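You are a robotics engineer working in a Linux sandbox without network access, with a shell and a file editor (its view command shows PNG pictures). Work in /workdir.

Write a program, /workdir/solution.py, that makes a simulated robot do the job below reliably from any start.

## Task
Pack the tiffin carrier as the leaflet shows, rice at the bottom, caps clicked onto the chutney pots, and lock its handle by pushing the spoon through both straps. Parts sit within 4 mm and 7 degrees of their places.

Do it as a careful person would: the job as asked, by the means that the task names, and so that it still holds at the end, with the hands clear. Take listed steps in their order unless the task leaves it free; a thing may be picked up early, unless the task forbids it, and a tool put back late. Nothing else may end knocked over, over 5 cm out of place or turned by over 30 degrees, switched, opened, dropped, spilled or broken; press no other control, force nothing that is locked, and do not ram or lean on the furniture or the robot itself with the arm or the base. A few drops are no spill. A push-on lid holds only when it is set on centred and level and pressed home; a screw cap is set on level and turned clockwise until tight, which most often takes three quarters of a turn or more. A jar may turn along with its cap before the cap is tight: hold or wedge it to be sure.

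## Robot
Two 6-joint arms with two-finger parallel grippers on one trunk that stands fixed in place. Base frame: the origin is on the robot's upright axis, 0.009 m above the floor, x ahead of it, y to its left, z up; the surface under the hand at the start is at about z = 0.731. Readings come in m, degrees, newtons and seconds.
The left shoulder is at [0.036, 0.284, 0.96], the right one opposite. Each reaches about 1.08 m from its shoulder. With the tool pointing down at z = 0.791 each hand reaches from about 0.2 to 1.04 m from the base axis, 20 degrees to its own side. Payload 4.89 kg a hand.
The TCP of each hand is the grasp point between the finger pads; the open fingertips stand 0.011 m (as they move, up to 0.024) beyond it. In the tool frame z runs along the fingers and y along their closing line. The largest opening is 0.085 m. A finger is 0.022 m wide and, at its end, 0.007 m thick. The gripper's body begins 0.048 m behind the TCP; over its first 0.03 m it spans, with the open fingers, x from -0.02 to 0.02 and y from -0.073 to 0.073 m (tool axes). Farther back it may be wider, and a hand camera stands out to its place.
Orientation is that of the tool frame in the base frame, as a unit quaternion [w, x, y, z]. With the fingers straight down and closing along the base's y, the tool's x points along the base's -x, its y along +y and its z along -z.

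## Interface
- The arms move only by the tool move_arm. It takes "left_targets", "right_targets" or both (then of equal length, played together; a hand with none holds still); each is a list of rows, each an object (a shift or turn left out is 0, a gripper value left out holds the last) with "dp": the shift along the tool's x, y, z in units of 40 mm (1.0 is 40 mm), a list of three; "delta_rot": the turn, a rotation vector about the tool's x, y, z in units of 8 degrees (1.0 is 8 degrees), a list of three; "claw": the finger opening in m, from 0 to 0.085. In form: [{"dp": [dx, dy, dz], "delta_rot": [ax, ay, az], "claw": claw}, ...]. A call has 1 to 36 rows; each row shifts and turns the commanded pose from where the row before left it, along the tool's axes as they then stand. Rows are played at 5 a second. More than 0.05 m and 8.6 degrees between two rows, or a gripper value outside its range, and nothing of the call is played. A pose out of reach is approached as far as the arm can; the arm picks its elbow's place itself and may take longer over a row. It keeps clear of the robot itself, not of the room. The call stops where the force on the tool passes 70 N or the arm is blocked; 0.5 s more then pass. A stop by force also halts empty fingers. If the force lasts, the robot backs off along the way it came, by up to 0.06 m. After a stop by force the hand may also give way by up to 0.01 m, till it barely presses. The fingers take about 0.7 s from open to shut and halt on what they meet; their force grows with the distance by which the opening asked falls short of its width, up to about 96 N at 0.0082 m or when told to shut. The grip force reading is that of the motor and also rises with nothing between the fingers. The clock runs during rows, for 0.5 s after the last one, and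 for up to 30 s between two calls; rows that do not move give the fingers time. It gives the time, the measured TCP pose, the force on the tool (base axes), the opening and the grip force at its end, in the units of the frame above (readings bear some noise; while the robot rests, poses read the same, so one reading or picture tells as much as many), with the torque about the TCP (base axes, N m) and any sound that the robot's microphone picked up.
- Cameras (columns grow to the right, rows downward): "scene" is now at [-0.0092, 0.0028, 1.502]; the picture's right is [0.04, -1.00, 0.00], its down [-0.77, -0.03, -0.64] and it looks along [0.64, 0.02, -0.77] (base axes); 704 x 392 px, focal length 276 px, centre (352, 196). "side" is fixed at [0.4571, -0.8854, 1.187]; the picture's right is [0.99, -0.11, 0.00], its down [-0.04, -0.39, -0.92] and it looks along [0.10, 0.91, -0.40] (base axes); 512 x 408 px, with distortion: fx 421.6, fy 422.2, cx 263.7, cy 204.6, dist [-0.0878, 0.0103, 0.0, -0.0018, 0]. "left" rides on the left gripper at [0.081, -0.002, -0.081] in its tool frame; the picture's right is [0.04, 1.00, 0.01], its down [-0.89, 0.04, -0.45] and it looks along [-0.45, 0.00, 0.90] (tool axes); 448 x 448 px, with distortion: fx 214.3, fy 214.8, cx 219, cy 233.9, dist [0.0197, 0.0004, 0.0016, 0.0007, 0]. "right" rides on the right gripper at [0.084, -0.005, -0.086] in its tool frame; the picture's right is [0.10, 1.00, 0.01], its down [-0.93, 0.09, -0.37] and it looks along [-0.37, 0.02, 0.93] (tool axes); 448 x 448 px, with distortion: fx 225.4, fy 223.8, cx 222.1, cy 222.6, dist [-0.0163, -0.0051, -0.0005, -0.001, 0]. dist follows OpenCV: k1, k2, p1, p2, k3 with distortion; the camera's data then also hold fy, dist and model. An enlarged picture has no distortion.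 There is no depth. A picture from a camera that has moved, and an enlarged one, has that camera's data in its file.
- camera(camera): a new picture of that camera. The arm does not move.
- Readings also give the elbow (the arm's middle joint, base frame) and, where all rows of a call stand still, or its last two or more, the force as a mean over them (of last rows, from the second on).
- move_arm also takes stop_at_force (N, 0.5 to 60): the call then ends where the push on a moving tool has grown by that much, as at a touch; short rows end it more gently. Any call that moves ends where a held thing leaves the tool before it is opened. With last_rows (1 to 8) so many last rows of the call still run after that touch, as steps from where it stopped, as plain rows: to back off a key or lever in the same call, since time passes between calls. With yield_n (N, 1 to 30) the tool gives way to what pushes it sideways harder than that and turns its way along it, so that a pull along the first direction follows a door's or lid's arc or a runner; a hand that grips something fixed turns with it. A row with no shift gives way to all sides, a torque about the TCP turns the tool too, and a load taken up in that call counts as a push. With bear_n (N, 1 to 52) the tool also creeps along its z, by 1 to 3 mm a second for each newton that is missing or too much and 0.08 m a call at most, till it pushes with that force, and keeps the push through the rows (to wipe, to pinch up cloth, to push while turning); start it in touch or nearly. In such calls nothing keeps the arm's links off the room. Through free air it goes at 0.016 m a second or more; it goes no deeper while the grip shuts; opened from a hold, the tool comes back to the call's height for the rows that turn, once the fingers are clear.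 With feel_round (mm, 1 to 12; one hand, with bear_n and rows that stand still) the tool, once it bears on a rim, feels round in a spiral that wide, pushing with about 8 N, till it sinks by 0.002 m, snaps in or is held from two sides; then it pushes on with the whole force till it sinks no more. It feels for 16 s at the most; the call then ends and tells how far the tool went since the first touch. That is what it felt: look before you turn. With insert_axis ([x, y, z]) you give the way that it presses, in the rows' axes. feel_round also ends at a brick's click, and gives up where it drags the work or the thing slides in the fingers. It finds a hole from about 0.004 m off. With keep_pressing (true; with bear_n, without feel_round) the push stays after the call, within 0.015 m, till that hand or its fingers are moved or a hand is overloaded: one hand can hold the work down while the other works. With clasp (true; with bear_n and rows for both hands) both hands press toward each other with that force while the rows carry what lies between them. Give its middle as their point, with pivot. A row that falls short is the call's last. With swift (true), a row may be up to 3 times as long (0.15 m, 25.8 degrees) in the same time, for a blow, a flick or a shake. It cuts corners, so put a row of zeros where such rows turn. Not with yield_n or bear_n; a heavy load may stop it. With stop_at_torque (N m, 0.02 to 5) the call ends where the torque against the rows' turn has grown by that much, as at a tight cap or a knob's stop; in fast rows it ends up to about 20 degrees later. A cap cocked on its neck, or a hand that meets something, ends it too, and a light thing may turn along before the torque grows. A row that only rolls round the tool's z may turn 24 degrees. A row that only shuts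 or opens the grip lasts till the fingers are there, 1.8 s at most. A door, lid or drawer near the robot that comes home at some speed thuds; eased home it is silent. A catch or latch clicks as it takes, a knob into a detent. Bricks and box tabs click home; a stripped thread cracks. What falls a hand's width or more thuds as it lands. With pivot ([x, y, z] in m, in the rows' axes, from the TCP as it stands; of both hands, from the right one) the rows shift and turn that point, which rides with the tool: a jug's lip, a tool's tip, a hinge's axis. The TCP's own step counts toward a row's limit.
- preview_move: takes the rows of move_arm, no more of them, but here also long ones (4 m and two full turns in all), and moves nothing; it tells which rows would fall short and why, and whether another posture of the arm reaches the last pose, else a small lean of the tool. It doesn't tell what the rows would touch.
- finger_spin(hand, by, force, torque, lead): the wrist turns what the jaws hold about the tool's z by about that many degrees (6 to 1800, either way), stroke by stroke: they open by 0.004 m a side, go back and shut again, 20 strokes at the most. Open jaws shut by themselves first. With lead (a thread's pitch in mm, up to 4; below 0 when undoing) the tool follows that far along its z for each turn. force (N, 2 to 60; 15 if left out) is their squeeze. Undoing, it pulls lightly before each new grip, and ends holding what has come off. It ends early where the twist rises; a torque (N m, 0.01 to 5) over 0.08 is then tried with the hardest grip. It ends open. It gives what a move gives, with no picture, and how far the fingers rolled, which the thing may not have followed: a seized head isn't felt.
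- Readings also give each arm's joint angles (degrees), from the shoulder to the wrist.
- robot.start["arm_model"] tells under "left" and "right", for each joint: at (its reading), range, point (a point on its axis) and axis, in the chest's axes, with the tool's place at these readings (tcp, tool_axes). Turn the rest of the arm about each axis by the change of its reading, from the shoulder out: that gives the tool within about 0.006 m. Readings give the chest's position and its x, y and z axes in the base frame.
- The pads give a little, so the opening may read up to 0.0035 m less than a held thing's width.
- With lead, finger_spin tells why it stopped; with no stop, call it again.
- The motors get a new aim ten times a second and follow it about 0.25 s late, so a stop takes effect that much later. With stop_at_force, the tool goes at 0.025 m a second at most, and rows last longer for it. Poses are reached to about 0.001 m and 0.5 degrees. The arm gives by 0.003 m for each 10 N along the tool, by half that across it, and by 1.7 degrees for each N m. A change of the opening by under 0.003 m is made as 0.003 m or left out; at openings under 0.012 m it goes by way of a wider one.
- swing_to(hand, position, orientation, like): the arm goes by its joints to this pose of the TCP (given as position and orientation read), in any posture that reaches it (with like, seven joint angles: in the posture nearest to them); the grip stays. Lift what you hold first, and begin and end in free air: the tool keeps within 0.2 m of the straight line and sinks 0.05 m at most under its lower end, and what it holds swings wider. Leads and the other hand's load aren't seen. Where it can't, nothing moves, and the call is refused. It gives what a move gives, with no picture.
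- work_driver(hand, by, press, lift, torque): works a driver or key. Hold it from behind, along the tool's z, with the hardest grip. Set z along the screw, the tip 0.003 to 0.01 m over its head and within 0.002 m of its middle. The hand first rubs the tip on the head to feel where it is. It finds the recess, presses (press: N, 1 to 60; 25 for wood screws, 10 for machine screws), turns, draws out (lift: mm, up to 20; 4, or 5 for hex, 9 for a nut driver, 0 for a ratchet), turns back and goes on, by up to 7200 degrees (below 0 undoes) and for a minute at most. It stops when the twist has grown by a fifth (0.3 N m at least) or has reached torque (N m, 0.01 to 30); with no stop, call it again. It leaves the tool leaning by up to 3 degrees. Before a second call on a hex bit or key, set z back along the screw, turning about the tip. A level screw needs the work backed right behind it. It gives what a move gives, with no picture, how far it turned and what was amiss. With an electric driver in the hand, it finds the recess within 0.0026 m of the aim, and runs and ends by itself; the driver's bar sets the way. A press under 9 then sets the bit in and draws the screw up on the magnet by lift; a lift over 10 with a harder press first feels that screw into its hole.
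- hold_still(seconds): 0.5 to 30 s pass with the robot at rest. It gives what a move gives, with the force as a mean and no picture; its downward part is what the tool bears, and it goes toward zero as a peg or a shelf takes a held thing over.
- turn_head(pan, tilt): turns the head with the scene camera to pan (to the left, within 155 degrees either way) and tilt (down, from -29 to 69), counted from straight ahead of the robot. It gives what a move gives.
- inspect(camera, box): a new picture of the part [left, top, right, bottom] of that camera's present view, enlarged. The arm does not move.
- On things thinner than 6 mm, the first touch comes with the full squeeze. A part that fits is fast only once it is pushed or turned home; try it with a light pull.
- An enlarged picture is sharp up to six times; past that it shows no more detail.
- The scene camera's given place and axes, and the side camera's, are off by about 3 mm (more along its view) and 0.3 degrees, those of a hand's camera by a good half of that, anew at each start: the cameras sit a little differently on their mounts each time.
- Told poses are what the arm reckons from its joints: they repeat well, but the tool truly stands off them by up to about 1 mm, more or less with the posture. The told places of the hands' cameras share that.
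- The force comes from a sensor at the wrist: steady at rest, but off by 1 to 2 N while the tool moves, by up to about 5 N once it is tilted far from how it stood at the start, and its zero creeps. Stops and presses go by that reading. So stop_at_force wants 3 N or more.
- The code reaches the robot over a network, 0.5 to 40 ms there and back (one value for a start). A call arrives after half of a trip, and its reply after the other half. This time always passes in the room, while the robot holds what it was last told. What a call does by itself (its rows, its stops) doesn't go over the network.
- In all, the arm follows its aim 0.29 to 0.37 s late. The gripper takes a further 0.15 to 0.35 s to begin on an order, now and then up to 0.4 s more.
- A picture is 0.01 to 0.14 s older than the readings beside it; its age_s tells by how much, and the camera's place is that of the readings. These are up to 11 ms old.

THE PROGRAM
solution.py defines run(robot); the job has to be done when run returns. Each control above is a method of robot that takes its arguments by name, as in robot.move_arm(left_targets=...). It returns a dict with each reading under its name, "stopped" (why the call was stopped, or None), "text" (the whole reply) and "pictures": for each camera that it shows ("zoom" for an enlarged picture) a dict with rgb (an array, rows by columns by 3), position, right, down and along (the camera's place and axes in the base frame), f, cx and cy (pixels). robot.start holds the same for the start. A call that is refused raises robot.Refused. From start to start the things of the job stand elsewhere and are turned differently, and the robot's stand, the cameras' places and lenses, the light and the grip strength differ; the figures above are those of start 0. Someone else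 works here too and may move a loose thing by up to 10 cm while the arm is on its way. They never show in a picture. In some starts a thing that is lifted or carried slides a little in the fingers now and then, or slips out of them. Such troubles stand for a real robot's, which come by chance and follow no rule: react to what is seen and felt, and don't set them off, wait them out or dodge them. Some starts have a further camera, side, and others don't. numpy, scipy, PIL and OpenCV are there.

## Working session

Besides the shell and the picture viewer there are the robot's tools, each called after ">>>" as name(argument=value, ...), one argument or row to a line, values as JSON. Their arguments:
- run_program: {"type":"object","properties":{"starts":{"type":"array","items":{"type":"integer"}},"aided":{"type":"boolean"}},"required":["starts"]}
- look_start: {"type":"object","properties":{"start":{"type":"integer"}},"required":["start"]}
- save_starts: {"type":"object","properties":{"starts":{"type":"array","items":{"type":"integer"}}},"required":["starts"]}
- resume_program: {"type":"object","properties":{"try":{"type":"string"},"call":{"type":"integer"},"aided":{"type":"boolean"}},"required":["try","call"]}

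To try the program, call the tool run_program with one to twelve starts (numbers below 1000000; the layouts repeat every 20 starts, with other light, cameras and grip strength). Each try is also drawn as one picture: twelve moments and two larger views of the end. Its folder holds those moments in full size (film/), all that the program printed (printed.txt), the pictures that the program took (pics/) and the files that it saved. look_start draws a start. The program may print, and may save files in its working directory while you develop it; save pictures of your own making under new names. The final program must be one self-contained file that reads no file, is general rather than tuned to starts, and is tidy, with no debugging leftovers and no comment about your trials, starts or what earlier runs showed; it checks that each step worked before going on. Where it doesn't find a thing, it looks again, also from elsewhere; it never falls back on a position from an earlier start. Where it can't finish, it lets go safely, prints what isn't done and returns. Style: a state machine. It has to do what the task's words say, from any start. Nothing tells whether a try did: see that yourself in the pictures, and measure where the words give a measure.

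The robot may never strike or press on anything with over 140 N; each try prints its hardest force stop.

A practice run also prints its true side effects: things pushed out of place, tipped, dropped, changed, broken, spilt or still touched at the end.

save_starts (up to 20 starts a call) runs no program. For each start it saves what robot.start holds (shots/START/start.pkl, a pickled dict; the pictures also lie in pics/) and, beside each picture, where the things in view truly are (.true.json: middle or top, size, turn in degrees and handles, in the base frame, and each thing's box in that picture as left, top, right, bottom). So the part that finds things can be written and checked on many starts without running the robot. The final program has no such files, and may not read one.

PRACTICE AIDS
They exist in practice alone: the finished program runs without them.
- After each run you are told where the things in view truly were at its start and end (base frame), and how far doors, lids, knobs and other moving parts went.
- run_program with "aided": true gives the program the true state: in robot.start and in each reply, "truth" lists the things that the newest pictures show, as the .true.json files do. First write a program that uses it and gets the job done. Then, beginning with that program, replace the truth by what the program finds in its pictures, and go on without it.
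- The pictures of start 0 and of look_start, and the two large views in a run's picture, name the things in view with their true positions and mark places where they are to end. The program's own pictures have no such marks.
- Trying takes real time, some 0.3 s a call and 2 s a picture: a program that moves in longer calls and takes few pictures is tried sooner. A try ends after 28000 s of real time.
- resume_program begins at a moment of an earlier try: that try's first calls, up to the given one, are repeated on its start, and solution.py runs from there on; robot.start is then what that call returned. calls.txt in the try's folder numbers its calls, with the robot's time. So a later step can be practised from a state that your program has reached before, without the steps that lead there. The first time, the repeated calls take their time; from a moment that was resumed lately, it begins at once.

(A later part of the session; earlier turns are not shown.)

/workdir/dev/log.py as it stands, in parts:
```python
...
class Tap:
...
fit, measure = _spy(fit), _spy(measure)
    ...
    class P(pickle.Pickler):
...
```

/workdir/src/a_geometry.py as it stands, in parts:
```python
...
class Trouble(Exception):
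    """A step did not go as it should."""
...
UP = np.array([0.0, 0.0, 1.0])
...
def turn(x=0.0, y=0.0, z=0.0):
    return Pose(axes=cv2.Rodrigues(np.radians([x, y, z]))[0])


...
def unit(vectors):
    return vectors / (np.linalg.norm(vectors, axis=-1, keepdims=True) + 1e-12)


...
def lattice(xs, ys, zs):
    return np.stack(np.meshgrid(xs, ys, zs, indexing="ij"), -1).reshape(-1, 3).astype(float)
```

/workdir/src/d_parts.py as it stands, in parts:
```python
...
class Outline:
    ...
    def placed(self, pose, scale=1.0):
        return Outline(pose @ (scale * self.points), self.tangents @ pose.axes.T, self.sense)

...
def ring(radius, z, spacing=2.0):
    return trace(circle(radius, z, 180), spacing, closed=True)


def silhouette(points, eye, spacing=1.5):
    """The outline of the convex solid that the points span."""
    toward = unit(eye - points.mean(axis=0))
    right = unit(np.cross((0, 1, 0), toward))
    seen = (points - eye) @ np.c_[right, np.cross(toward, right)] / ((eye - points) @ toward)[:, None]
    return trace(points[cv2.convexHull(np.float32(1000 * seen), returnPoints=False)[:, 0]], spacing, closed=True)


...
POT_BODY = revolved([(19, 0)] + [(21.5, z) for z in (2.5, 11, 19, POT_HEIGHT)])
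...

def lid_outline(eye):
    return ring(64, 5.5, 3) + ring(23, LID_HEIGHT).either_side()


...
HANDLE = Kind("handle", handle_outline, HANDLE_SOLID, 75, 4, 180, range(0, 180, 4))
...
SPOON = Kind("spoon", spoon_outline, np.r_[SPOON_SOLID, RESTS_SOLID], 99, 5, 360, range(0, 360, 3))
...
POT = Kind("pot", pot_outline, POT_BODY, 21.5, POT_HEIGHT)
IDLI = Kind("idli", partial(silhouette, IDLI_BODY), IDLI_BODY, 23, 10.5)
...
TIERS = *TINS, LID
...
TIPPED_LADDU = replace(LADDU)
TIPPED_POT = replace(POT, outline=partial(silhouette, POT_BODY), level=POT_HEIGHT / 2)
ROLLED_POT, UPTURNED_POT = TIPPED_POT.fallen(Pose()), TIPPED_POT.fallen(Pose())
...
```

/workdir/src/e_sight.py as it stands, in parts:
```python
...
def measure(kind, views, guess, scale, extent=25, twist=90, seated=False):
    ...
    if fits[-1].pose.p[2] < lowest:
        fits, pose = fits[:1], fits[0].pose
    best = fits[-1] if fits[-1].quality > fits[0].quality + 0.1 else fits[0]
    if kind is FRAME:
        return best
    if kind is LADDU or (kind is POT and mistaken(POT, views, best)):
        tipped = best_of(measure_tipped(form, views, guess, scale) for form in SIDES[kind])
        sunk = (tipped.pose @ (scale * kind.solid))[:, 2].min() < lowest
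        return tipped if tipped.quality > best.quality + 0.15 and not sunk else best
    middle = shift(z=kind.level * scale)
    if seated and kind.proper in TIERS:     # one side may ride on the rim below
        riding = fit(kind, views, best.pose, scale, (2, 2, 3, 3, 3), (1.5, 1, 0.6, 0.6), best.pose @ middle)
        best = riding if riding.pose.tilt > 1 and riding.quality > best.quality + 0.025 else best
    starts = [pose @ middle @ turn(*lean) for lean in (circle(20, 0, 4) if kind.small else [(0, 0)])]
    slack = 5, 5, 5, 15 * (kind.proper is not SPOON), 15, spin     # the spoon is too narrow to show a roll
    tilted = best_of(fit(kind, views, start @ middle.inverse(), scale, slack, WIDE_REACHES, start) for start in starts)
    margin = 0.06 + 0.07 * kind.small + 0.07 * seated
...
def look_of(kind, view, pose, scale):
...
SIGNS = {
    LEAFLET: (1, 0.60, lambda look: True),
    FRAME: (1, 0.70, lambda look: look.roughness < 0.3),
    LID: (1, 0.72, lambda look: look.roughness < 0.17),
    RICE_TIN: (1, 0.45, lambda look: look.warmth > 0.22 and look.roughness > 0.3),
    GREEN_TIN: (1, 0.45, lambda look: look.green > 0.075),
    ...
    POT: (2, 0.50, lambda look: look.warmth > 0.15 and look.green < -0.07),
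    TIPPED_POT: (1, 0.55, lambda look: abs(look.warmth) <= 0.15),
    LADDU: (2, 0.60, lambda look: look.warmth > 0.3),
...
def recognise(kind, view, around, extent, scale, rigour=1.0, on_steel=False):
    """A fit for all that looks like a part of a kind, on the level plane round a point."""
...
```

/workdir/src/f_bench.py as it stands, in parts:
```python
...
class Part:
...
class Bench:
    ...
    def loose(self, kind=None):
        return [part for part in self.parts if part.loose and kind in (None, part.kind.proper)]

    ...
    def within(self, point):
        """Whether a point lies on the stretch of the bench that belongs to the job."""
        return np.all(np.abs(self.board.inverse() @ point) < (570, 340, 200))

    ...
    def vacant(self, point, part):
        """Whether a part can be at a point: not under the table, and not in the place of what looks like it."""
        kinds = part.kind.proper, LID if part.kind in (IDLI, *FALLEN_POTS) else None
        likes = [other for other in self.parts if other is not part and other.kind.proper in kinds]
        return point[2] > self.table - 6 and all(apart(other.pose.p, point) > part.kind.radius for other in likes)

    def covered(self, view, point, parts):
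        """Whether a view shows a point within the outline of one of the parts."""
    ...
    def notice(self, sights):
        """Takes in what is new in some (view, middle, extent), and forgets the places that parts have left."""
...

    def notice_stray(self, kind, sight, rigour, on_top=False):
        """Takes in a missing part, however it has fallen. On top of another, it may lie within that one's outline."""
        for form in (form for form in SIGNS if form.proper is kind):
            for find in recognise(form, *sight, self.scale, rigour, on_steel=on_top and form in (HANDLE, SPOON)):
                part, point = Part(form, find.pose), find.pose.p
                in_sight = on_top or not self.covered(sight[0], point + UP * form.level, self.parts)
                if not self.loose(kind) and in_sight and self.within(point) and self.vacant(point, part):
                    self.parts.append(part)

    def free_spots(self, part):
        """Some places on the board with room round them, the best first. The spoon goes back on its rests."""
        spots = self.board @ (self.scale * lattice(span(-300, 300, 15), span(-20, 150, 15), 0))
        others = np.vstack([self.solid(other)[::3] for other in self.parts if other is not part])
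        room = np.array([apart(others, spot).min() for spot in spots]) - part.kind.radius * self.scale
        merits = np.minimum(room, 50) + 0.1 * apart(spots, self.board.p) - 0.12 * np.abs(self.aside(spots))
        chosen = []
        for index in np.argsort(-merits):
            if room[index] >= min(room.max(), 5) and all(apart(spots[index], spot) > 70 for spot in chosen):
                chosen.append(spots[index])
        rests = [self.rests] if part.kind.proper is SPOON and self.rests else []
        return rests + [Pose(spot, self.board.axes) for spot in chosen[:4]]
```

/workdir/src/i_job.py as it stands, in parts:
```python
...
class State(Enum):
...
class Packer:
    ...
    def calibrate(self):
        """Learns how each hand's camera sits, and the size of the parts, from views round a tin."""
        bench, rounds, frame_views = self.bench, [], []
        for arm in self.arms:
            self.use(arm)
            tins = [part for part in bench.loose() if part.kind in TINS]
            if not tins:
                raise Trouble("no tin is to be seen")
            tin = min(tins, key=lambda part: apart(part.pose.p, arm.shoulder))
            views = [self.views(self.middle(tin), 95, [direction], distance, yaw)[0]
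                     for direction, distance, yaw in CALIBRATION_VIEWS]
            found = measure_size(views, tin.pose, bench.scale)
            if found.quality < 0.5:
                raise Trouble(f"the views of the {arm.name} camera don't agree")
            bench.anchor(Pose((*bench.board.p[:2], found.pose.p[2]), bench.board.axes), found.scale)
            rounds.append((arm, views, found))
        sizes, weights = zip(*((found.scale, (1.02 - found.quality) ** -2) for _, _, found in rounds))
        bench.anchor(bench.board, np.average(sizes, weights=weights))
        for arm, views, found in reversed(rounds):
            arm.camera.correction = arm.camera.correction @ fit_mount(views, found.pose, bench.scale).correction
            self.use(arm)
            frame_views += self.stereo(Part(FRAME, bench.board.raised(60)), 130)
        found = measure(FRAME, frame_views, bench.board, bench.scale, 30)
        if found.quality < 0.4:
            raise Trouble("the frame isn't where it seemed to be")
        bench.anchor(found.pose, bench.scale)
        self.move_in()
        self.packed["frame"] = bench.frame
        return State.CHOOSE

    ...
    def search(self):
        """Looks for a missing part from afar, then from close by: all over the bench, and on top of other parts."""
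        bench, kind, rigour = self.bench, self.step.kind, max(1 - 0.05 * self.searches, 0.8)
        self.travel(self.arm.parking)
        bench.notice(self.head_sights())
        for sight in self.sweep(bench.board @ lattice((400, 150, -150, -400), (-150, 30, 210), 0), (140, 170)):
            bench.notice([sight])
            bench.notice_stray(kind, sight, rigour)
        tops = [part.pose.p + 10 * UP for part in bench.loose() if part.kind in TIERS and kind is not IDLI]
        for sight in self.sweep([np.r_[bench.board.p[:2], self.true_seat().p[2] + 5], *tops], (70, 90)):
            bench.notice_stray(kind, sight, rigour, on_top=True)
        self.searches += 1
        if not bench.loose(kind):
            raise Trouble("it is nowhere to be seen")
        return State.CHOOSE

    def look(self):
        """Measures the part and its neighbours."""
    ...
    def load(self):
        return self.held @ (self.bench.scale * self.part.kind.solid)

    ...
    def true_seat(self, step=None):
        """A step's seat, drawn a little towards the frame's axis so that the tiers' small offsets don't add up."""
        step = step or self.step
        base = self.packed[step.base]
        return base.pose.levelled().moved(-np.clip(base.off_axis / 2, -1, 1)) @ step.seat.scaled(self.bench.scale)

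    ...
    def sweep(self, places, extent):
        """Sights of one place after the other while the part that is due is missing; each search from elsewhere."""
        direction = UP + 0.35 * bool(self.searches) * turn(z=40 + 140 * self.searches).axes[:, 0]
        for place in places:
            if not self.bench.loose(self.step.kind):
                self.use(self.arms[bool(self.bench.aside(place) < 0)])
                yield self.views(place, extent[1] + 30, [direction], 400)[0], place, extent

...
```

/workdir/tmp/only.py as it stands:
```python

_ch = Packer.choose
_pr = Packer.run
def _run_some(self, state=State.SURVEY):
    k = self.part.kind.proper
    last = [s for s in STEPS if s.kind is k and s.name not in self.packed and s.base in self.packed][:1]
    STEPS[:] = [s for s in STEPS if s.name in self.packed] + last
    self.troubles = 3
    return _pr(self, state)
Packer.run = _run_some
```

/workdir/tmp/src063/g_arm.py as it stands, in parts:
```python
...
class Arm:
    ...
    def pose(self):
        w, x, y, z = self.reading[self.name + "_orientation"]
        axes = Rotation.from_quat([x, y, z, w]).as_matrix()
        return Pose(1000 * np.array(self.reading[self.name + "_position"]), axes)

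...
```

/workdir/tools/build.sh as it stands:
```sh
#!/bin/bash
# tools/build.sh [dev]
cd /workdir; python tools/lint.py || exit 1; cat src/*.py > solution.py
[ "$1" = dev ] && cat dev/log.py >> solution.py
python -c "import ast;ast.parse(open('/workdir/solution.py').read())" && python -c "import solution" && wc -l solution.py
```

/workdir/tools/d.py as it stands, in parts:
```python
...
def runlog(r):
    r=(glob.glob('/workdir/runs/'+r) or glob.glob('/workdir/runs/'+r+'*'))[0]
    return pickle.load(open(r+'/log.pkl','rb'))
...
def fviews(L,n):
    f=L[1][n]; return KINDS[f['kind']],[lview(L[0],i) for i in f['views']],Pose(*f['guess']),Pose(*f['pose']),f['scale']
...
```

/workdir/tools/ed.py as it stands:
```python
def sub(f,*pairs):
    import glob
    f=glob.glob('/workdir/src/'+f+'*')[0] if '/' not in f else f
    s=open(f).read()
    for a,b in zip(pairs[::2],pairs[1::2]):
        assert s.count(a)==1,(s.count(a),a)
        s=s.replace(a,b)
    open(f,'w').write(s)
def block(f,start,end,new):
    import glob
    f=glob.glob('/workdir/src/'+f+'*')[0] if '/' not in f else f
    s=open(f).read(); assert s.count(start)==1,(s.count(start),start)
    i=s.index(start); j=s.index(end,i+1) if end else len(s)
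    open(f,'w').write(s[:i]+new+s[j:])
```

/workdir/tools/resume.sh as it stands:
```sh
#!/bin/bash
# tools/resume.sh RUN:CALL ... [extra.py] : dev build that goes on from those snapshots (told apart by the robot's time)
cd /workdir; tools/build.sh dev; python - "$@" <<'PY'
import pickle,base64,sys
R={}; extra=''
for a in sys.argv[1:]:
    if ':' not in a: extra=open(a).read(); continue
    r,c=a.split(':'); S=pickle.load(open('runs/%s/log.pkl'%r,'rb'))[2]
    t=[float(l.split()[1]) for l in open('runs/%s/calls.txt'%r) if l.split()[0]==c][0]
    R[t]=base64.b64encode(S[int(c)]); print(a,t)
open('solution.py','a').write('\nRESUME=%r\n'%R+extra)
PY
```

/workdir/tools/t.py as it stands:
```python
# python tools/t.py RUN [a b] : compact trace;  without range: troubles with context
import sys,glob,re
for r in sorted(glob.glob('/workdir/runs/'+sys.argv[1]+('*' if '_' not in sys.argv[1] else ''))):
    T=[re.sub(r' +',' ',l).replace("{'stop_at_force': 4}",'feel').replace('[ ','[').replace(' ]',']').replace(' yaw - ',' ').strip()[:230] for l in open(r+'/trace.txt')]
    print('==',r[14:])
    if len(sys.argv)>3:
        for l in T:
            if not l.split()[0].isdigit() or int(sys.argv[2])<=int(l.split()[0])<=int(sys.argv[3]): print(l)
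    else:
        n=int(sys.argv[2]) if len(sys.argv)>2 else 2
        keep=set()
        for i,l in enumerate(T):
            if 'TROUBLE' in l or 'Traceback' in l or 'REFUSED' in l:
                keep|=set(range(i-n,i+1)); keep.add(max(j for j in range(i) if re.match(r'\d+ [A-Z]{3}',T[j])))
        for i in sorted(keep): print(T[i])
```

View /workdir/tmp/a.png

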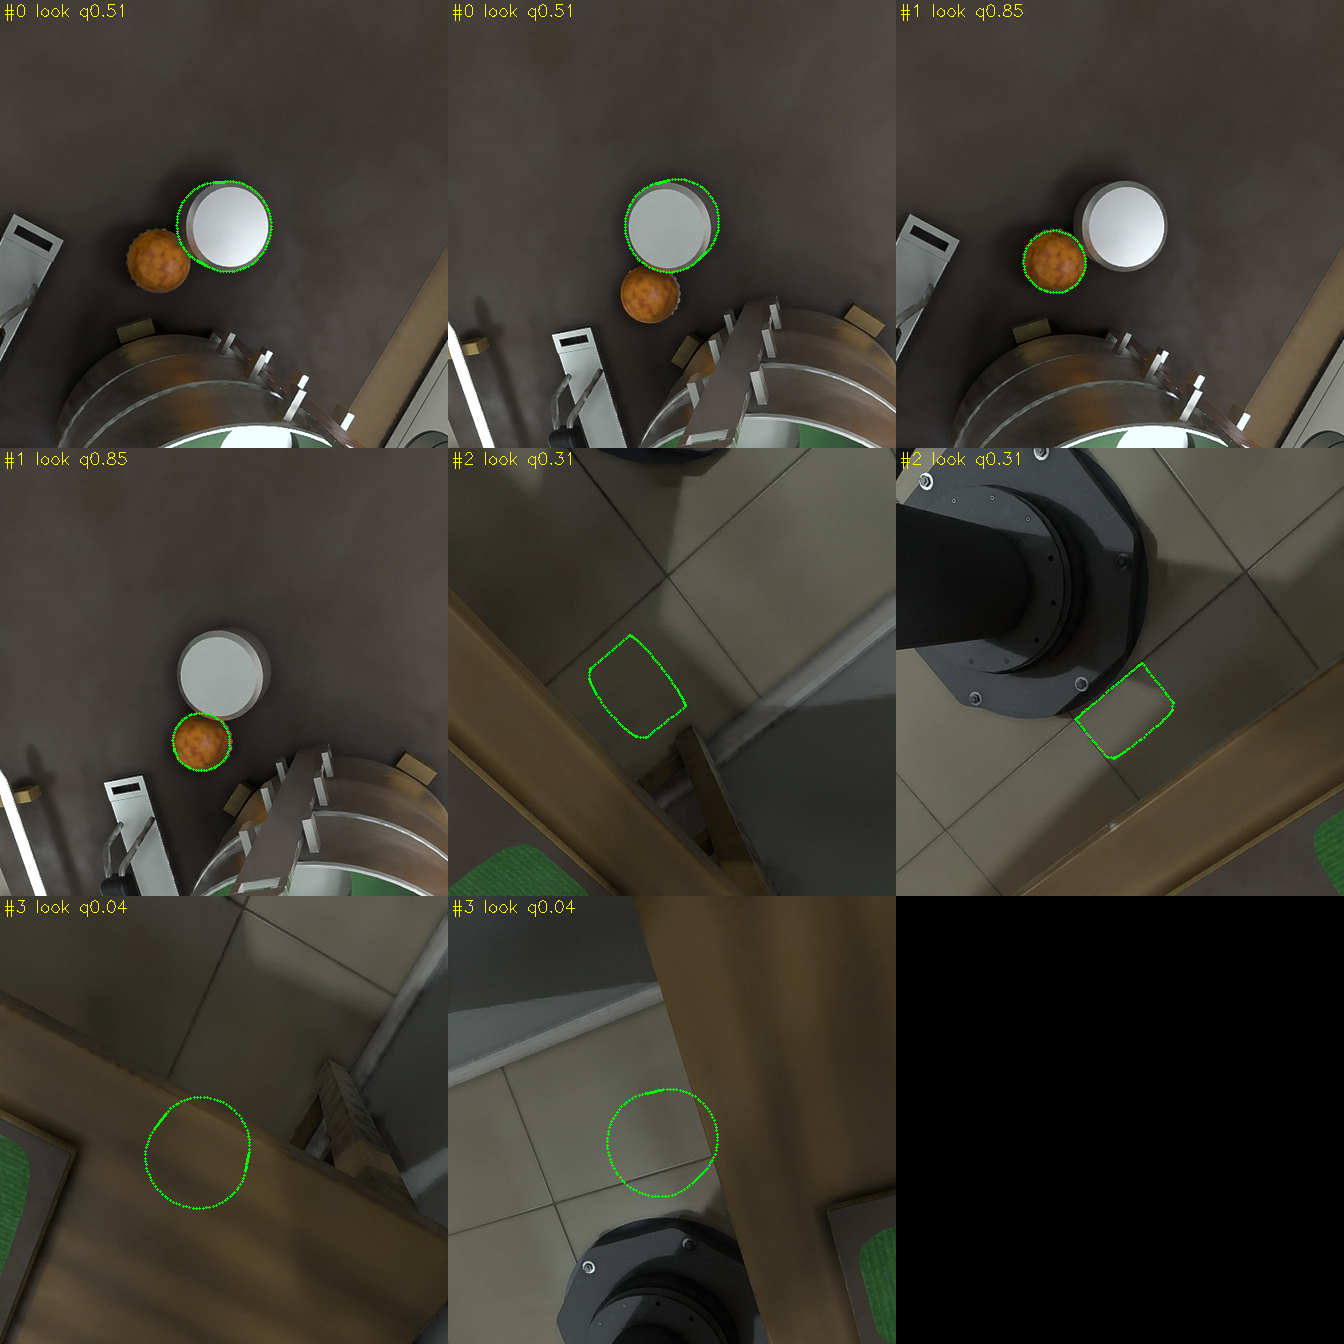

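```bash
cd /workdir && python - <<'EOF'
exec(open('tools/ed.py').read())
sub('d_','''def lid_outline(eye):''','''def fallen_pot_outline(eye):
    """Of an upturned pot only the foot shows, as its wall mirrors the board."""
    foot = (ring(19, 0, 1.5) + ring(21.5, -2.5, 1.5)).placed(turn(x=180))
    return foot if unit(eye)[2] < -0.8 else silhouette(POT_BODY, eye)


def lid_outline(eye):''')
sub('d_','outline=partial(silhouette, POT_BODY), level','outline=fallen_pot_outline, level')
sub('e_','''        return tipped if tipped.quality > best.quality + 0.15 and not sunk else best''','''        return tipped if (kind is POT or tipped.quality > best.quality + 0.15) and not sunk else best''')
sub('e_','''(1, 0.55, lambda look: abs(look.warmth) <= 0.15),''','''(1, 0.60, lambda look: abs(look.warmth) <= 0.15 and look.contrast > 1.25),''')
block('f_','''    def notice_stray(self''','''    def free_spots''','''    def strays(self, kind, sight, rigour, on_top=False):
        """Each (quality, part) that may be a missing one, however it has fallen; on top of others or beside them."""
        for form in (form for form in SIGNS if form.proper is kind):
            for find in recognise(form, *sight, self.scale, rigour, on_steel=on_top and form in (HANDLE, SPOON)):
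                part, point = Part(form, find.pose), find.pose.p
                in_sight = on_top or not self.covered(sight[0], point + UP * form.level, self.parts)
                if in_sight and self.within(point) and self.vacant(point, part):
                    yield find.quality, part

''')
block('i_','''        for sight in self.sweep(bench.board @ lattice((400''','''        return State.CHOOSE''','''        strays = []
        for sight in self.sweep(bench.board @ lattice((400, 150, -150, -400), (-150, 30, 210), 0), (140, 170)):
            bench.notice([sight])
            strays += bench.strays(kind, sight, rigour)
        tops = [part.pose.p + 10 * UP for part in bench.loose() if part.kind in TIERS and kind is not IDLI]
        for sight in self.sweep([np.r_[bench.board.p[:2], self.true_seat().p[2] + 5], *tops], (70, 90)):
            strays += bench.strays(kind, sight, rigour, on_top=True)
        self.searches += 1
        if not bench.loose(kind):
            if not strays:
                raise Trouble("it is nowhere to be seen")
            bench.parts.append(max(strays, key=itemgetter(0))[1])
''')
EOF
python tools/lint.py; cat > tmp/v4.py <<'EOF'
exec(open('/workdir/tools/d.py').read())
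from multiprocessing import Pool
def one(r):
    L=pickle.load(open(r+'/log.pkl','rb')); out=[]
    for n,F in enumerate(L[1]):
        if F['kind']=='pot' and F['who'] in('look','check') and F['quality']>.45:
            k,vs,g,p,s=fviews(L,n)
            out.append((max(look_of(POT,v,p,s).warmth for v in vs),r[-12:],n,F['who'],F['quality']))
    return out
with Pool(6) as P: R=sum(P.map(one,[r for r in glob.glob('runs/0[456][0-9]_*') if glob.glob(r+'/log.pkl')]),[])
R.sort(); print(len(R)); [print(x) for x in R[:8]]
L=runlog('065_start113')
for n in (0,4):
    k,vs,g,p,s=fviews(L,n); f=measure(k,vs,g,s); print(f.quality,f.pose.tilt,f.pose@(0,0,13.5*s))
EOF
python tmp/v4.py; python tmp/v3.py | grep -A12 start113 | cut -c1-170
```

```text
369
(np.float32(0.31570935), '049_start149', 85, 'check', np.float64(0.8535534633749889))
(np.float32(0.32062757), '/062_start12', 85, 'check', np.float64(0.9097526677725946))
(np.float32(0.33989736), '062_start115', 94, 'check', np.float64(0.8925150417298193))
(np.float32(0.36044163), '/062_start11', 84, 'check', np.float64(0.9587304261583169))
(np.float32(0.36256447), '052_start166', 82, 'check', np.float64(0.9194503542588723))
(np.float32(0.36380303), '062_start115', 84, 'look', np.float64(0.8616768811764961))
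(np.float32(0.36460578), '062_start115', 105, 'check', np.float64(0.9235988480144955))
(np.float32(0.36774474), '054_start189', 87, 'check', np.float64(0.8987640739090207))
0.9086141084301788 179.75596447665825 [610.98  42.59 761.76]
0.8952946602637426 179.65520466150994 [610.9   42.57 761.06]
062_start113 0.9935261347162431 [633.45 -76.69 749.05]
   375 left 180 0.77 w-0.01 c1.8 r0.08 q0.36 | 0.80 w-0.01 c1.7 r0.18 q0.33 | 0.96 w-0.01 c1.8 r0.07 q0.79
   377 scene 180 0.68 w0.08 c1.7 r0.33 q0.34 | 0.68 w0.08 c1.7 r0.33 q0.37 | 0.58 w0.07 c2.0 r0.13 q0.48
   378 scene 180 0.68 w0.08 c1.7 r0.28 q0.34 | 0.67 w0.08 c1.7 r0.31 q0.24 | 0.59 w0.07 c2.0 r0.12 q0.40
   379 scene 180 0.69 w0.08 c1.7 r0.33 q0.34 | 0.71 w0.08 c1.7 r0.27 q0.26 | 0.59 w0.07 c2.0 r0.13 q0.49
   380 scene 180 0.69 w0.08 c1.7 r0.27 q0.34 | 0.69 w0.08 c1.7 r0.26 q0.25 | 0.56 w0.07 c2.0 r0.12 q0.38
   390 left 180 0.83 w-0.01 c1.9 r0.04 q0.35 | 0.82 w-0.01 c1.8 r0.04 q0.27 | 0.97 w-0.01 c1.9 r0.03 q0.69
   392 left 180 0.82 w-0.02 c1.8 r0.02 q0.25 | 0.78 w-0.02 c1.8 r0.02 q0.22 | 0.98 w-0.02 c1.9 r0.02 q0.90
   410 left 180 0.83 w-0.01 c1.8 r0.03 q0.25 | 0.83 w-0.01 c1.8 r0.03 q0.32 | 0.97 w-0.01 c1.8 r0.03 q0.87
   pair 390 392 q 0.80 tilt 178.3 axis [ 0.03 -0.   -1.  ] err [ 0.63 -0.04 -0.9 ] 0.3s [np.float64(0.35), np.float64(0.36), np.float64(0.8)]
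035_start104 1.030314182880355 [696.9    3.7  754.37]
   261 right 93 0.71 w0.07 c1.4 r0.18 q0.71 | 0.71 w0.07 c1.4 r0.18 q0.68 | 0.39 w0.05 c1.3 r0.31 q0.27
   263 right 93 0.71 w0.02 c1.5 r0.25 q0.28 | 0.68 w0.02 c1.5 r0.35 q0.24 | 0.50 w0.10 c1.3 r0.54 q0.28
```

```bash
cd /workdir && bash tools/resume.sh 063_start233:378 062_start113:375 035_start104:265 035_start105:268 063_start231:523 tmp/only.py | head -1
```

```text
2425 solution.pyException ignored on flushing sys.stdout:
BrokenPipeError: [Errno 32] Broken pipe
```

>>> resume_program(
  try="062_start113",
  call=375,
  aided=true,
)

```text
start 113: the program ran to its end; ended at 908 s after 88 calls; force stops 0; side effects: none; picture: runs/066_start113/film.png
truly, at the start (base frame, m): lemon rice tin middle [0.476, -0.242, 0.772], turned 23.0 degrees; quartered tiffin tin middle [0.689, 0.145, 0.772], turned -45.0 degrees; green lined tiffin tin middle [0.526, 0.121, 0.772], turned 6.0 degrees; small idli middle [0.462, 0.323, 0.754], turned -169.0 degrees; small idli middle [0.427, -0.356, 0.759], turned -58.0 degrees; small idli middle [0.712, 0.276, 0.759], turned 158.0 degrees; small idli middle [0.622, -0.401, 0.759], turned -95.0 degrees; chutney pot middle [0.563, 0.279, 0.762], turned 102.0 degrees; laddu middle [0.588, 0.014, 0.764], turned 168.0 degrees; chutney pot middle [0.647, 0.264, 0.762], turned -19.0 degrees; laddu middle [0.394, -0.072, 0.753], turned -47.0 degrees; tiffin lid middle [0.626, -0.281, 0.757], turned 0.0 degrees; tiffin carrier handle middle [0.522, -0.067, 0.776], turned 84.0 degrees; long locking spoon middle [0.447, -0.061, 0.761], turned -98.0 degrees; blue pot cap middle [0.491, -0.412, 0.754], turned 99.0 degrees; blue pot cap middle [0.774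, -0.375, 0.743], turned 122.0 degrees
truly, at the end (base frame, m): lemon rice tin middle [0.634, -0.077, 0.775], turned 86.0 degrees; quartered tiffin tin middle [0.634, -0.076, 0.818], turned -95.0 degrees; green lined tiffin tin middle [0.634, -0.077, 0.86], turned -95.0 degrees; chutney pot middle [0.602, -0.075, 0.855], turned -40.0 degrees; laddu middle [0.587, 0.013, 0.764], turned 169.0 degrees; chutney pot middle [0.666, -0.079, 0.855], turned -100.0 degrees; laddu middle [0.394, -0.072, 0.753], turned -47.0 degrees; tiffin lid middle [0.626, -0.281, 0.757], turned 0.0 degrees; tiffin carrier handle middle [0.522, -0.067, 0.776], turned 84.0 degrees; long locking spoon middle [0.447, -0.061, 0.761], turned -98.0 degrees; blue pot cap middle [0.491, -0.412, 0.754], turned 99.0 degrees; blue pot cap middle [0.774, -0.375, 0.743], turned 122.0 degrees
The tiffin carrier is packed and locked.
real 138 s, cpu 19 s, calls 89
```

>>> resume_program(
  try="035_start104",
  call=265,
  aided=true,
)

```text
start 104: the program ran to its end; ended at 556 s after 41 calls; force stops 0; side effects: none; picture: runs/067_start104/film.png
truly, at the start (base frame, m): lemon rice tin middle [0.57, 0.215, 0.777], turned -141.0 degrees; quartered tiffin tin middle [0.521, -0.196, 0.777], turned -20.0 degrees; green lined tiffin tin middle [0.747, 0.207, 0.777], turned -19.0 degrees; small idli middle [0.509, 0.352, 0.764], turned 118.0 degrees; small idli middle [0.636, 0.412, 0.757], turned 74.0 degrees; small idli middle [0.705, 0.381, 0.764], turned -6.0 degrees; small idli middle [0.821, 0.31, 0.764], turned -93.0 degrees; chutney pot middle [0.466, -0.305, 0.767], turned -5.0 degrees; laddu middle [0.584, 0.323, 0.769], turned 13.0 degrees; chutney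 pot middle [0.626, -0.362, 0.767], turned 163.0 degrees; laddu middle [0.614, -0.069, 0.769], turned -96.0 degrees; tiffin lid middle [0.687, -0.224, 0.762], turned -166.0 degrees; tiffin carrier handle middle [0.566, -0.007, 0.781], turned 74.0 degrees; long locking spoon middle [0.506, 0.026, 0.767], turned -91.0 degrees; blue pot cap middle [0.547, -0.303, 0.759], turned -21.0 degrees; blue pot cap middle [0.706, -0.359, 0.759], turned -122.0 degrees
truly, at the end (base frame, m): lemon rice tin middle [0.696, 0.003, 0.781], turned -96.0 degrees; quartered tiffin tin middle [0.697, 0.004, 0.825], turned -96.0 degrees; green lined tiffin tin middle [0.697, 0.002, 0.87], turned -96.0 degrees; small idli middle [0.509, 0.352, 0.764], turned 118.0 degrees; small idli middle [0.636, 0.413, 0.757], turned 74.0 degrees; small idli middle [0.705, 0.381, 0.764], turned -6.0 degrees; small idli middle [0.821, 0.31, 0.764], turned -93.0 degrees; chutney pot middle [0.585, -0.084, 0.775], turned 42.0 degrees; laddu middle [0.584, 0.323, 0.769], turned 13.0 degrees; chutney pot middle [0.729, 0.0, 0.865], turned -159.0 degrees; laddu middle [0.618, -0.063, 0.769], turned -100.0 degrees; tiffin lid middle [0.687, -0.224, 0.762], turned -166.0 degrees; tiffin carrier handle middle [0.566, -0.007, 0.781], turned 74.0 degrees; long locking spoon middle [0.506, 0.026, 0.767], turned -91.0 degrees; blue pot cap middle [0.547, -0.303, 0.759], turned -21.0 degrees; blue pot cap middle [0.706, -0.36, 0.759], turned -122.0 degrees
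run
    state = getattr(self, state.name.lower())()
  File "solution.py", line 2392, in g
    return f(self)
  File "solution.py", line 1740, in search
    for sight in self.sweep([np.r_[bench.board.p[:2], self.true_seat().p[2] + 5], *tops], (70, 90)):
                                                      ~~~~~~~~~~~~~~^^
  File "solution.py", line 1982, in true_seat
    return base.pose.levelled().moved(-np.clip(base.off_axis / 2, -1, 1)) @ step.seat.scaled(self.bench.scale)
                                               ^^^^^^^^^^^^^
AttributeError: 'Part' object has no attribute 'off_axis'

real 88 s, cpu 9 s, calls 42
```

>>> resume_program(
  try="035_start105",
  call=268,
  aided=true,
)

```text
start 105: the program ran to its end; ended at 581 s after 32 calls; force stops 0; side effects: none; picture: runs/068_start105/film.png
truly, at the start (base frame, m): lemon rice tin middle [0.478, -0.23, 0.771], turned -167.0 degrees; quartered tiffin tin middle [0.69, 0.157, 0.771], turned -160.0 degrees; green lined tiffin tin middle [0.52, 0.187, 0.771], turned 151.0 degrees; small idli middle [0.46, 0.279, 0.758], turned -97.0 degrees; small idli middle [0.581, 0.379, 0.748], turned -91.0 degrees; small idli middle [0.65, 0.373, 0.747], turned 112.0 degrees; small idli middle [0.797, 0.29, 0.752], turned -108.0 degrees; chutney pot middle [0.434, -0.382, 0.761], turned 151.0 degrees; laddu middle [0.582, 0.079, 0.763], turned -25.0 degrees; chutney pot middle [0.593, -0.386, 0.761], turned 23.0 degrees; laddu middle [0.554, -0.15, 0.763], turned -151.0 degrees; tiffin lid middle [0.639, -0.236, 0.756], turned -1.0 degrees; tiffin carrier handle middle [0.509, -0.052, 0.775], turned 80.0 degrees; long locking spoon middle [0.464, -0.02, 0.761], turned -96.0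 degrees; blue pot cap middle [0.5, -0.341, 0.753], turned -93.0 degrees; blue pot cap middle [0.766, -0.411, 0.741], turned -167.0 degrees
truly, at the end (base frame, m): lemon rice tin middle [0.653, -0.036, 0.775], turned -95.0 degrees; quartered tiffin tin middle [0.653, -0.037, 0.819], turned -96.0 degrees; green lined tiffin tin middle [0.653, -0.037, 0.863], turned 85.0 degrees; small idli middle [0.46, 0.279, 0.758], turned -97.0 degrees; small idli middle [0.581, 0.379, 0.747], turned -90.0 degrees; small idli middle [0.65, 0.373, 0.747], turned 112.0 degrees; small idli middle [0.797, 0.29, 0.752], turned -107.0 degrees; chutney pot middle [0.553, -0.19, 0.769], turned 105.0 degrees; laddu middle [0.582, 0.079, 0.763], turned -25.0 degrees; chutney pot middle [0.686, -0.039, 0.857], turned 77.0 degrees; laddu middle [0.554, -0.149, 0.763], turned -151.0 degrees; tiffin lid middle [0.639, -0.236, 0.756], turned -1.0 degrees; tiffin carrier handle middle [0.509, -0.052, 0.775], turned 80.0 degrees; long locking spoon middle [0.464, -0.02, 0.761], turned -96.0 degrees; blue pot cap middle [0.5, -0.341, 0.753], turned -93.0 degrees; blue pot cap middle [0.766, -0.411, 0.741], turned -167.0 degrees
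run
    state = getattr(self, state.name.lower())()
  File "solution.py", line 2392, in g
    return f(self)
  File "solution.py", line 1740, in search
    for sight in self.sweep([np.r_[bench.board.p[:2], self.true_seat().p[2] + 5], *tops], (70, 90)):
                                                      ~~~~~~~~~~~~~~^^
  File "solution.py", line 1982, in true_seat
    return base.pose.levelled().moved(-np.clip(base.off_axis / 2, -1, 1)) @ step.seat.scaled(self.bench.scale)
                                               ^^^^^^^^^^^^^
AttributeError: 'Part' object has no attribute 'off_axis'

real 36 s, cpu 10 s, calls 33
```

>>> resume_program(
  try="063_start231",
  call=523,
  aided=true,
)

```text
start 231: the program ran to its end; ended at 1204 s after 127 calls; force stops 0; side effects: none; picture: runs/069_start231/film.png
truly, at the start (base frame, m): lemon rice tin middle [0.619, -0.161, 0.779], turned 62.0 degrees; quartered tiffin tin middle [0.577, 0.194, 0.779], turned -65.0 degrees; green lined tiffin tin middle [0.739, 0.205, 0.779], turned -87.0 degrees; small idli middle [0.592, -0.334, 0.766], turned -52.0 degrees; small idli middle [0.796, 0.439, 0.755], turned -73.0 degrees; small idli middle [0.694, 0.431, 0.755], turned -113.0 degrees; small idli middle [0.618, 0.371, 0.766], turned 149.0 degrees; chutney pot middle [0.51, 0.345, 0.769], turned 40.0 degrees; laddu middle [0.677, 0.106, 0.771], turned -110.0 degrees; chutney pot middle [0.727, -0.297, 0.769], turned -11.0 degrees; laddu middle [0.473, 0.047, 0.758], turned 109.0 degrees; tiffin lid middle [0.778, -0.187, 0.764], turned -101.0 degrees; tiffin carrier handle middle [0.617, 0.037, 0.783], turned -60.0 degrees; long locking spoon middle [0.566, 0.013, 0.768], turned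 -72.0 degrees; blue pot cap middle [0.659, -0.329, 0.761], turned -85.0 degrees; blue pot cap middle [0.929, -0.228, 0.749], turned -84.0 degrees
truly, at the end (base frame, m): lemon rice tin middle [0.75, 0.034, 0.783], turned 96.0 degrees; quartered tiffin tin middle [0.749, 0.034, 0.826], turned -84.0 degrees; green lined tiffin tin middle [0.748, 0.032, 0.87], turned -84.0 degrees; small idli middle [0.776, 0.012, 0.818], turned -91.0 degrees; small idli middle [0.726, 0.004, 0.818], turned 65.0 degrees; small idli middle [0.719, 0.057, 0.818], turned -66.0 degrees; small idli middle [0.774, 0.061, 0.818], turned 135.0 degrees; chutney pot middle [0.716, 0.028, 0.864], turned 91.0 degrees; laddu middle [0.745, 0.069, 0.867], turned 48.0 degrees; chutney pot middle [0.781, 0.035, 0.864], turned 70.0 degrees; laddu middle [0.754, -0.01, 0.867], turned 99.0 degrees; tiffin lid middle [0.778, -0.187, 0.764], turned -101.0 degrees; tiffin carrier handle middle [0.617, 0.037, 0.783], turned -60.0 degrees; long locking spoon middle [0.566, 0.013, 0.768], turned -72.0 degrees; blue pot cap middle [0.716, 0.028, 0.877], turned -64.0 degrees; blue pot cap middle [0.781, 0.035, 0.877], turned -107.0 degrees
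laddu 2: it is nowhere to be seen
laddu 2: it was set aside for a better grip
The tiffin carrier is packed and locked.
real 184 s, cpu 23 s, calls 128
```

```bash
cd /workdir; echo "Part.off_axis = np.zeros(3)" >> tmp/only.py; bash tools/resume.sh 035_start104:265 035_start105:268 tmp/only.py; python tools/t.py 066_start113 34 75 | cut -c1-150; python tools/e.py 069
```

```text
2425 solution.py
035_start104:265 498.1
035_start105:268 534.3
== 066_start113
38 parts 8
38 LOOK pot 2 right
43 #0 look TIPPED_POT q 0.95 [610.9 42.3 774.6] d [-0.4 0.1 25.6] yaw 10.9 tilt 179.7 | err [-0.1 0.3 -0.9] tilt* 180
43 #1 look laddu q 0.84 [587.1 13.2 747.8] d [-1.8 -0.8 0.2] yaw 0.0 tilt 0.0 | err [0.1 -0.8 -0.7] tilt* 0
43 PLAN pot 2
43 cost 0.34 [611. 42.3 784.] yaw -120 pitch -0.2 roll -0.3 way [0. 0. 45.] cpu 5.6
43 TAKE pot 2 left
46 #2 take UPTURNED_POT q 0.88 [611.1 42.7 775.1] d [0.1 0.4 0.5] yaw 10.9 tilt 179.7 | err [0. 0.7 -0.4] tilt* 180
47 l feel [610.6 42.9 816.3] F [1.2, 0.4, -0.2] w 53.2 g 0.0
48 l feel [610.9 42.9 785.3] F [1.0, -0.5, -0.5] w 53.2 g 0.1
49 l claw 44.0 [610.9 42.9 785.3] F [1.2, -0.7, -0.4] w 44.1 g 0.0
50 l claw 40.5 [610.9 42.9 785.4] F [0.6, -0.1, -0.3] w 42.8 g 17.5
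51 l {'stop_at_force': 5} [611.4 42.9 829.5] F [0.4, -0.6, -1.4] w 42.8 g 17.4
52 #3 measure_load UPTURNED_POT q 0.91 [611.2 42.8 819.3] d [-0.2 -0.1 0.1] yaw 34.1 tilt 179.7 | err [0.1 0.8 -0.2] tilt* 180
53 HAND_OVER pot 2
56 #4 measure_load UPTURNED_POT q 0.96 [540.1 -61.2 1137.2] d [0.1 0.1 -0.2] yaw -109.8 tilt 90.3 | err [0.5 0.2 0.1] tilt* 90
59 r feel [594. -106.1 1136.5] F [-1.2, -5.4, 0.9] w 52.8 g 0.2
60 r feel [566.2 -83.9 1136.2] F [-1.0, -5.6, 1.1] w 52.8 g 0.1
61 r claw 44.0 [566.2 -83.9 1136.3] F [-1.0, -5.8, 1.0] w 44.1 g 0.3
62 r claw 40.5 [566.1 -84.3 1136.7] F [-0.8, -5.6, 2.1] w 42.8 g 16.5
63 l claw 47.7 [532.1 -54.3 1137.3] F [-1.4, -2.9, -4.2] w 48.1 g 0.0
68 #5 measure_load pot q 0.88 [634.7 -143.7 1102.3] d [-0.5 -3.3 1.3] yaw -109.7 tilt 1.7 | err [-0.3 -1.3 -1.3] tilt* 1
68 AIM pot 2
73 #6 measure_load pot q 0.78 [702.9 -139.1 957.8] d [0.3 0.2 0.1] yaw -19.5 tilt 0.4 | err [0.9 0. -0.7] tilt* 1
73 #7 remeasure green tin q 0.80 [634.7 -77. 837.2] d [-0.2 0.1 0.6] yaw 85.5 tilt 0.0 | err [-0.3 -0. 0.2] yaw 0.5 tilt* 0
73 #8 remeasure straps q 0.84 [633.8 -77.3 749.1] d [-0.2 -0.2 0.] yaw 85.2 tilt 0.0 | err [-0.2 -0.3 1.1] yaw 0.2 tilt* 0
73 cost 0.29 [601.7 -75. 875.1] yaw -5 pitch 1.8 roll -0.0 way [0. 0. 49.7] cpu 0.3
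73 PLACE pot 2
75 r feel [601.8 -76.1 924.4] F [-0.7, 0.7, 0.8] w 42.4 g 16.2
069_start231 quar 1.0 gree 2.8 idli 2.4/1.1/1.1/2.5 pot 0.6/1.1 ladd 2.5/3.3
quartered tin 1 [1. 1. 1. 1.]
green tin 1 [2.8 2.8 2.8 2.8]
idli 4 [1.8 2.5 2.5 2.5]
pot 2 [0.9 1.  1.1 1.1]
laddu 2 [2.9 3.2 3.3 3.3]
```

>>> resume_program(
  try="035_start104",
  call=265,
  aided=true,
)

```text
start 104: the program ran to its end; ended at 1070 s after 316 calls; force stops 0; side effects: none; picture: runs/070_start104/film.png
truly, at the start (base frame, m): lemon rice tin middle [0.57, 0.215, 0.777], turned -141.0 degrees; quartered tiffin tin middle [0.521, -0.196, 0.777], turned -20.0 degrees; green lined tiffin tin middle [0.747, 0.207, 0.777], turned -19.0 degrees; small idli middle [0.509, 0.352, 0.764], turned 118.0 degrees; small idli middle [0.636, 0.412, 0.757], turned 74.0 degrees; small idli middle [0.705, 0.381, 0.764], turned -6.0 degrees; small idli middle [0.821, 0.31, 0.764], turned -93.0 degrees; chutney pot middle [0.466, -0.305, 0.767], turned -5.0 degrees; laddu middle [0.584, 0.323, 0.769], turned 13.0 degrees; chutney pot middle [0.626, -0.362, 0.767], turned 163.0 degrees; laddu middle [0.614, -0.069, 0.769], turned -96.0 degrees; tiffin lid middle [0.687, -0.224, 0.762], turned -166.0 degrees; tiffin carrier handle middle [0.566, -0.007, 0.781], turned 74.0 degrees; long locking spoon middle [0.506, 0.026, 0.767], turned -91.0 degrees; blue pot cap middle [0.547, -0.303, 0.759], turned -21.0 degrees; blue pot cap middle [0.706, -0.359, 0.759], turned -122.0 degrees
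truly, at the end (base frame, m): lemon rice tin middle [0.696, 0.003, 0.781], turned -96.0 degrees; quartered tiffin tin middle [0.697, 0.004, 0.825], turned -96.0 degrees; green lined tiffin tin middle [0.697, 0.002, 0.87], turned -96.0 degrees; small idli middle [0.509, 0.352, 0.764], turned 118.0 degrees; small idli middle [0.636, 0.413, 0.757], turned 74.0 degrees; small idli middle [0.705, 0.381, 0.764], turned -6.0 degrees; small idli middle [0.821, 0.31, 0.764], turned -93.0 degrees; chutney pot middle [0.532, -0.102, 0.767], turned -145.0 degrees; laddu middle [0.584, 0.323, 0.769], turned 13.0 degrees; chutney pot middle [0.729, 0.0, 0.865], turned -159.0 degrees; laddu middle [0.618, -0.063, 0.769], turned -100.0 degrees; tiffin lid middle [0.687, -0.224, 0.762], turned -166.0 degrees; tiffin carrier handle middle [0.566, -0.007, 0.781], turned 74.0 degrees; long locking spoon middle [0.506, 0.026, 0.767], turned -91.0 degrees; blue pot cap middle [0.547, -0.303, 0.759], turned -21.0 degrees; blue pot cap middle [0.706, -0.36, 0.759], turned -122.0 degrees
pot 2: the left arm did not get where it was sent
pot 2: the left arm did not get where it was sent
pot 2: the left arm did not get where it was sent
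pot 2: it was set aside for a better grip
pot 2: it isn't where it was last seen
pot 2: it isn't where it was last seen
pot 2: the left arm did not get where it was sent
pot 2: it isn't where it was last seen
pot 2: it isn't where it was last seen
Not done: pot 2
real 507 s, cpu 67 s, calls 317
```

>>> resume_program(
  try="035_start105",
  call=268,
  aided=true,
)

```text
start 105: the program ran to its end; ended at 701 s after 87 calls; force stops 0; side effects: none; picture: runs/071_start105/film.png
truly, at the start (base frame, m): lemon rice tin middle [0.478, -0.23, 0.771], turned -167.0 degrees; quartered tiffin tin middle [0.69, 0.157, 0.771], turned -160.0 degrees; green lined tiffin tin middle [0.52, 0.187, 0.771], turned 151.0 degrees; small idli middle [0.46, 0.279, 0.758], turned -97.0 degrees; small idli middle [0.581, 0.379, 0.748], turned -91.0 degrees; small idli middle [0.65, 0.373, 0.747], turned 112.0 degrees; small idli middle [0.797, 0.29, 0.752], turned -108.0 degrees; chutney pot middle [0.434, -0.382, 0.761], turned 151.0 degrees; laddu middle [0.582, 0.079, 0.763], turned -25.0 degrees; chutney pot middle [0.593, -0.386, 0.761], turned 23.0 degrees; laddu middle [0.554, -0.15, 0.763], turned -151.0 degrees; tiffin lid middle [0.639, -0.236, 0.756], turned -1.0 degrees; tiffin carrier handle middle [0.509, -0.052, 0.775], turned 80.0 degrees; long locking spoon middle [0.464, -0.02, 0.761], turned -96.0 degrees; blue pot cap middle [0.5, -0.341, 0.753], turned -93.0 degrees; blue pot cap middle [0.766, -0.411, 0.741], turned -167.0 degrees
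truly, at the end (base frame, m): lemon rice tin middle [0.653, -0.036, 0.775], turned -95.0 degrees; quartered tiffin tin middle [0.653, -0.037, 0.819], turned -96.0 degrees; green lined tiffin tin middle [0.653, -0.037, 0.863], turned 85.0 degrees; small idli middle [0.46, 0.279, 0.758], turned -97.0 degrees; small idli middle [0.581, 0.379, 0.747], turned -90.0 degrees; small idli middle [0.65, 0.373, 0.747], turned 112.0 degrees; small idli middle [0.797, 0.29, 0.752], turned -107.0 degrees; chutney pot middle [0.621, -0.035, 0.857], turned -94.0 degrees; laddu middle [0.582, 0.079, 0.763], turned -25.0 degrees; chutney pot middle [0.686, -0.039, 0.857], turned 77.0 degrees; laddu middle [0.554, -0.149, 0.763], turned -151.0 degrees; tiffin lid middle [0.639, -0.236, 0.756], turned -1.0 degrees; tiffin carrier handle middle [0.509, -0.052, 0.775], turned 80.0 degrees; long locking spoon middle [0.464, -0.02, 0.761], turned -96.0 degrees; blue pot cap middle [0.5, -0.341, 0.753], turned -93.0 degrees; blue pot cap middle [0.766, -0.411, 0.741], turned -167.0 degrees
The tiffin carrier is packed and locked.
real 176 s, cpu 16 s, calls 88
```

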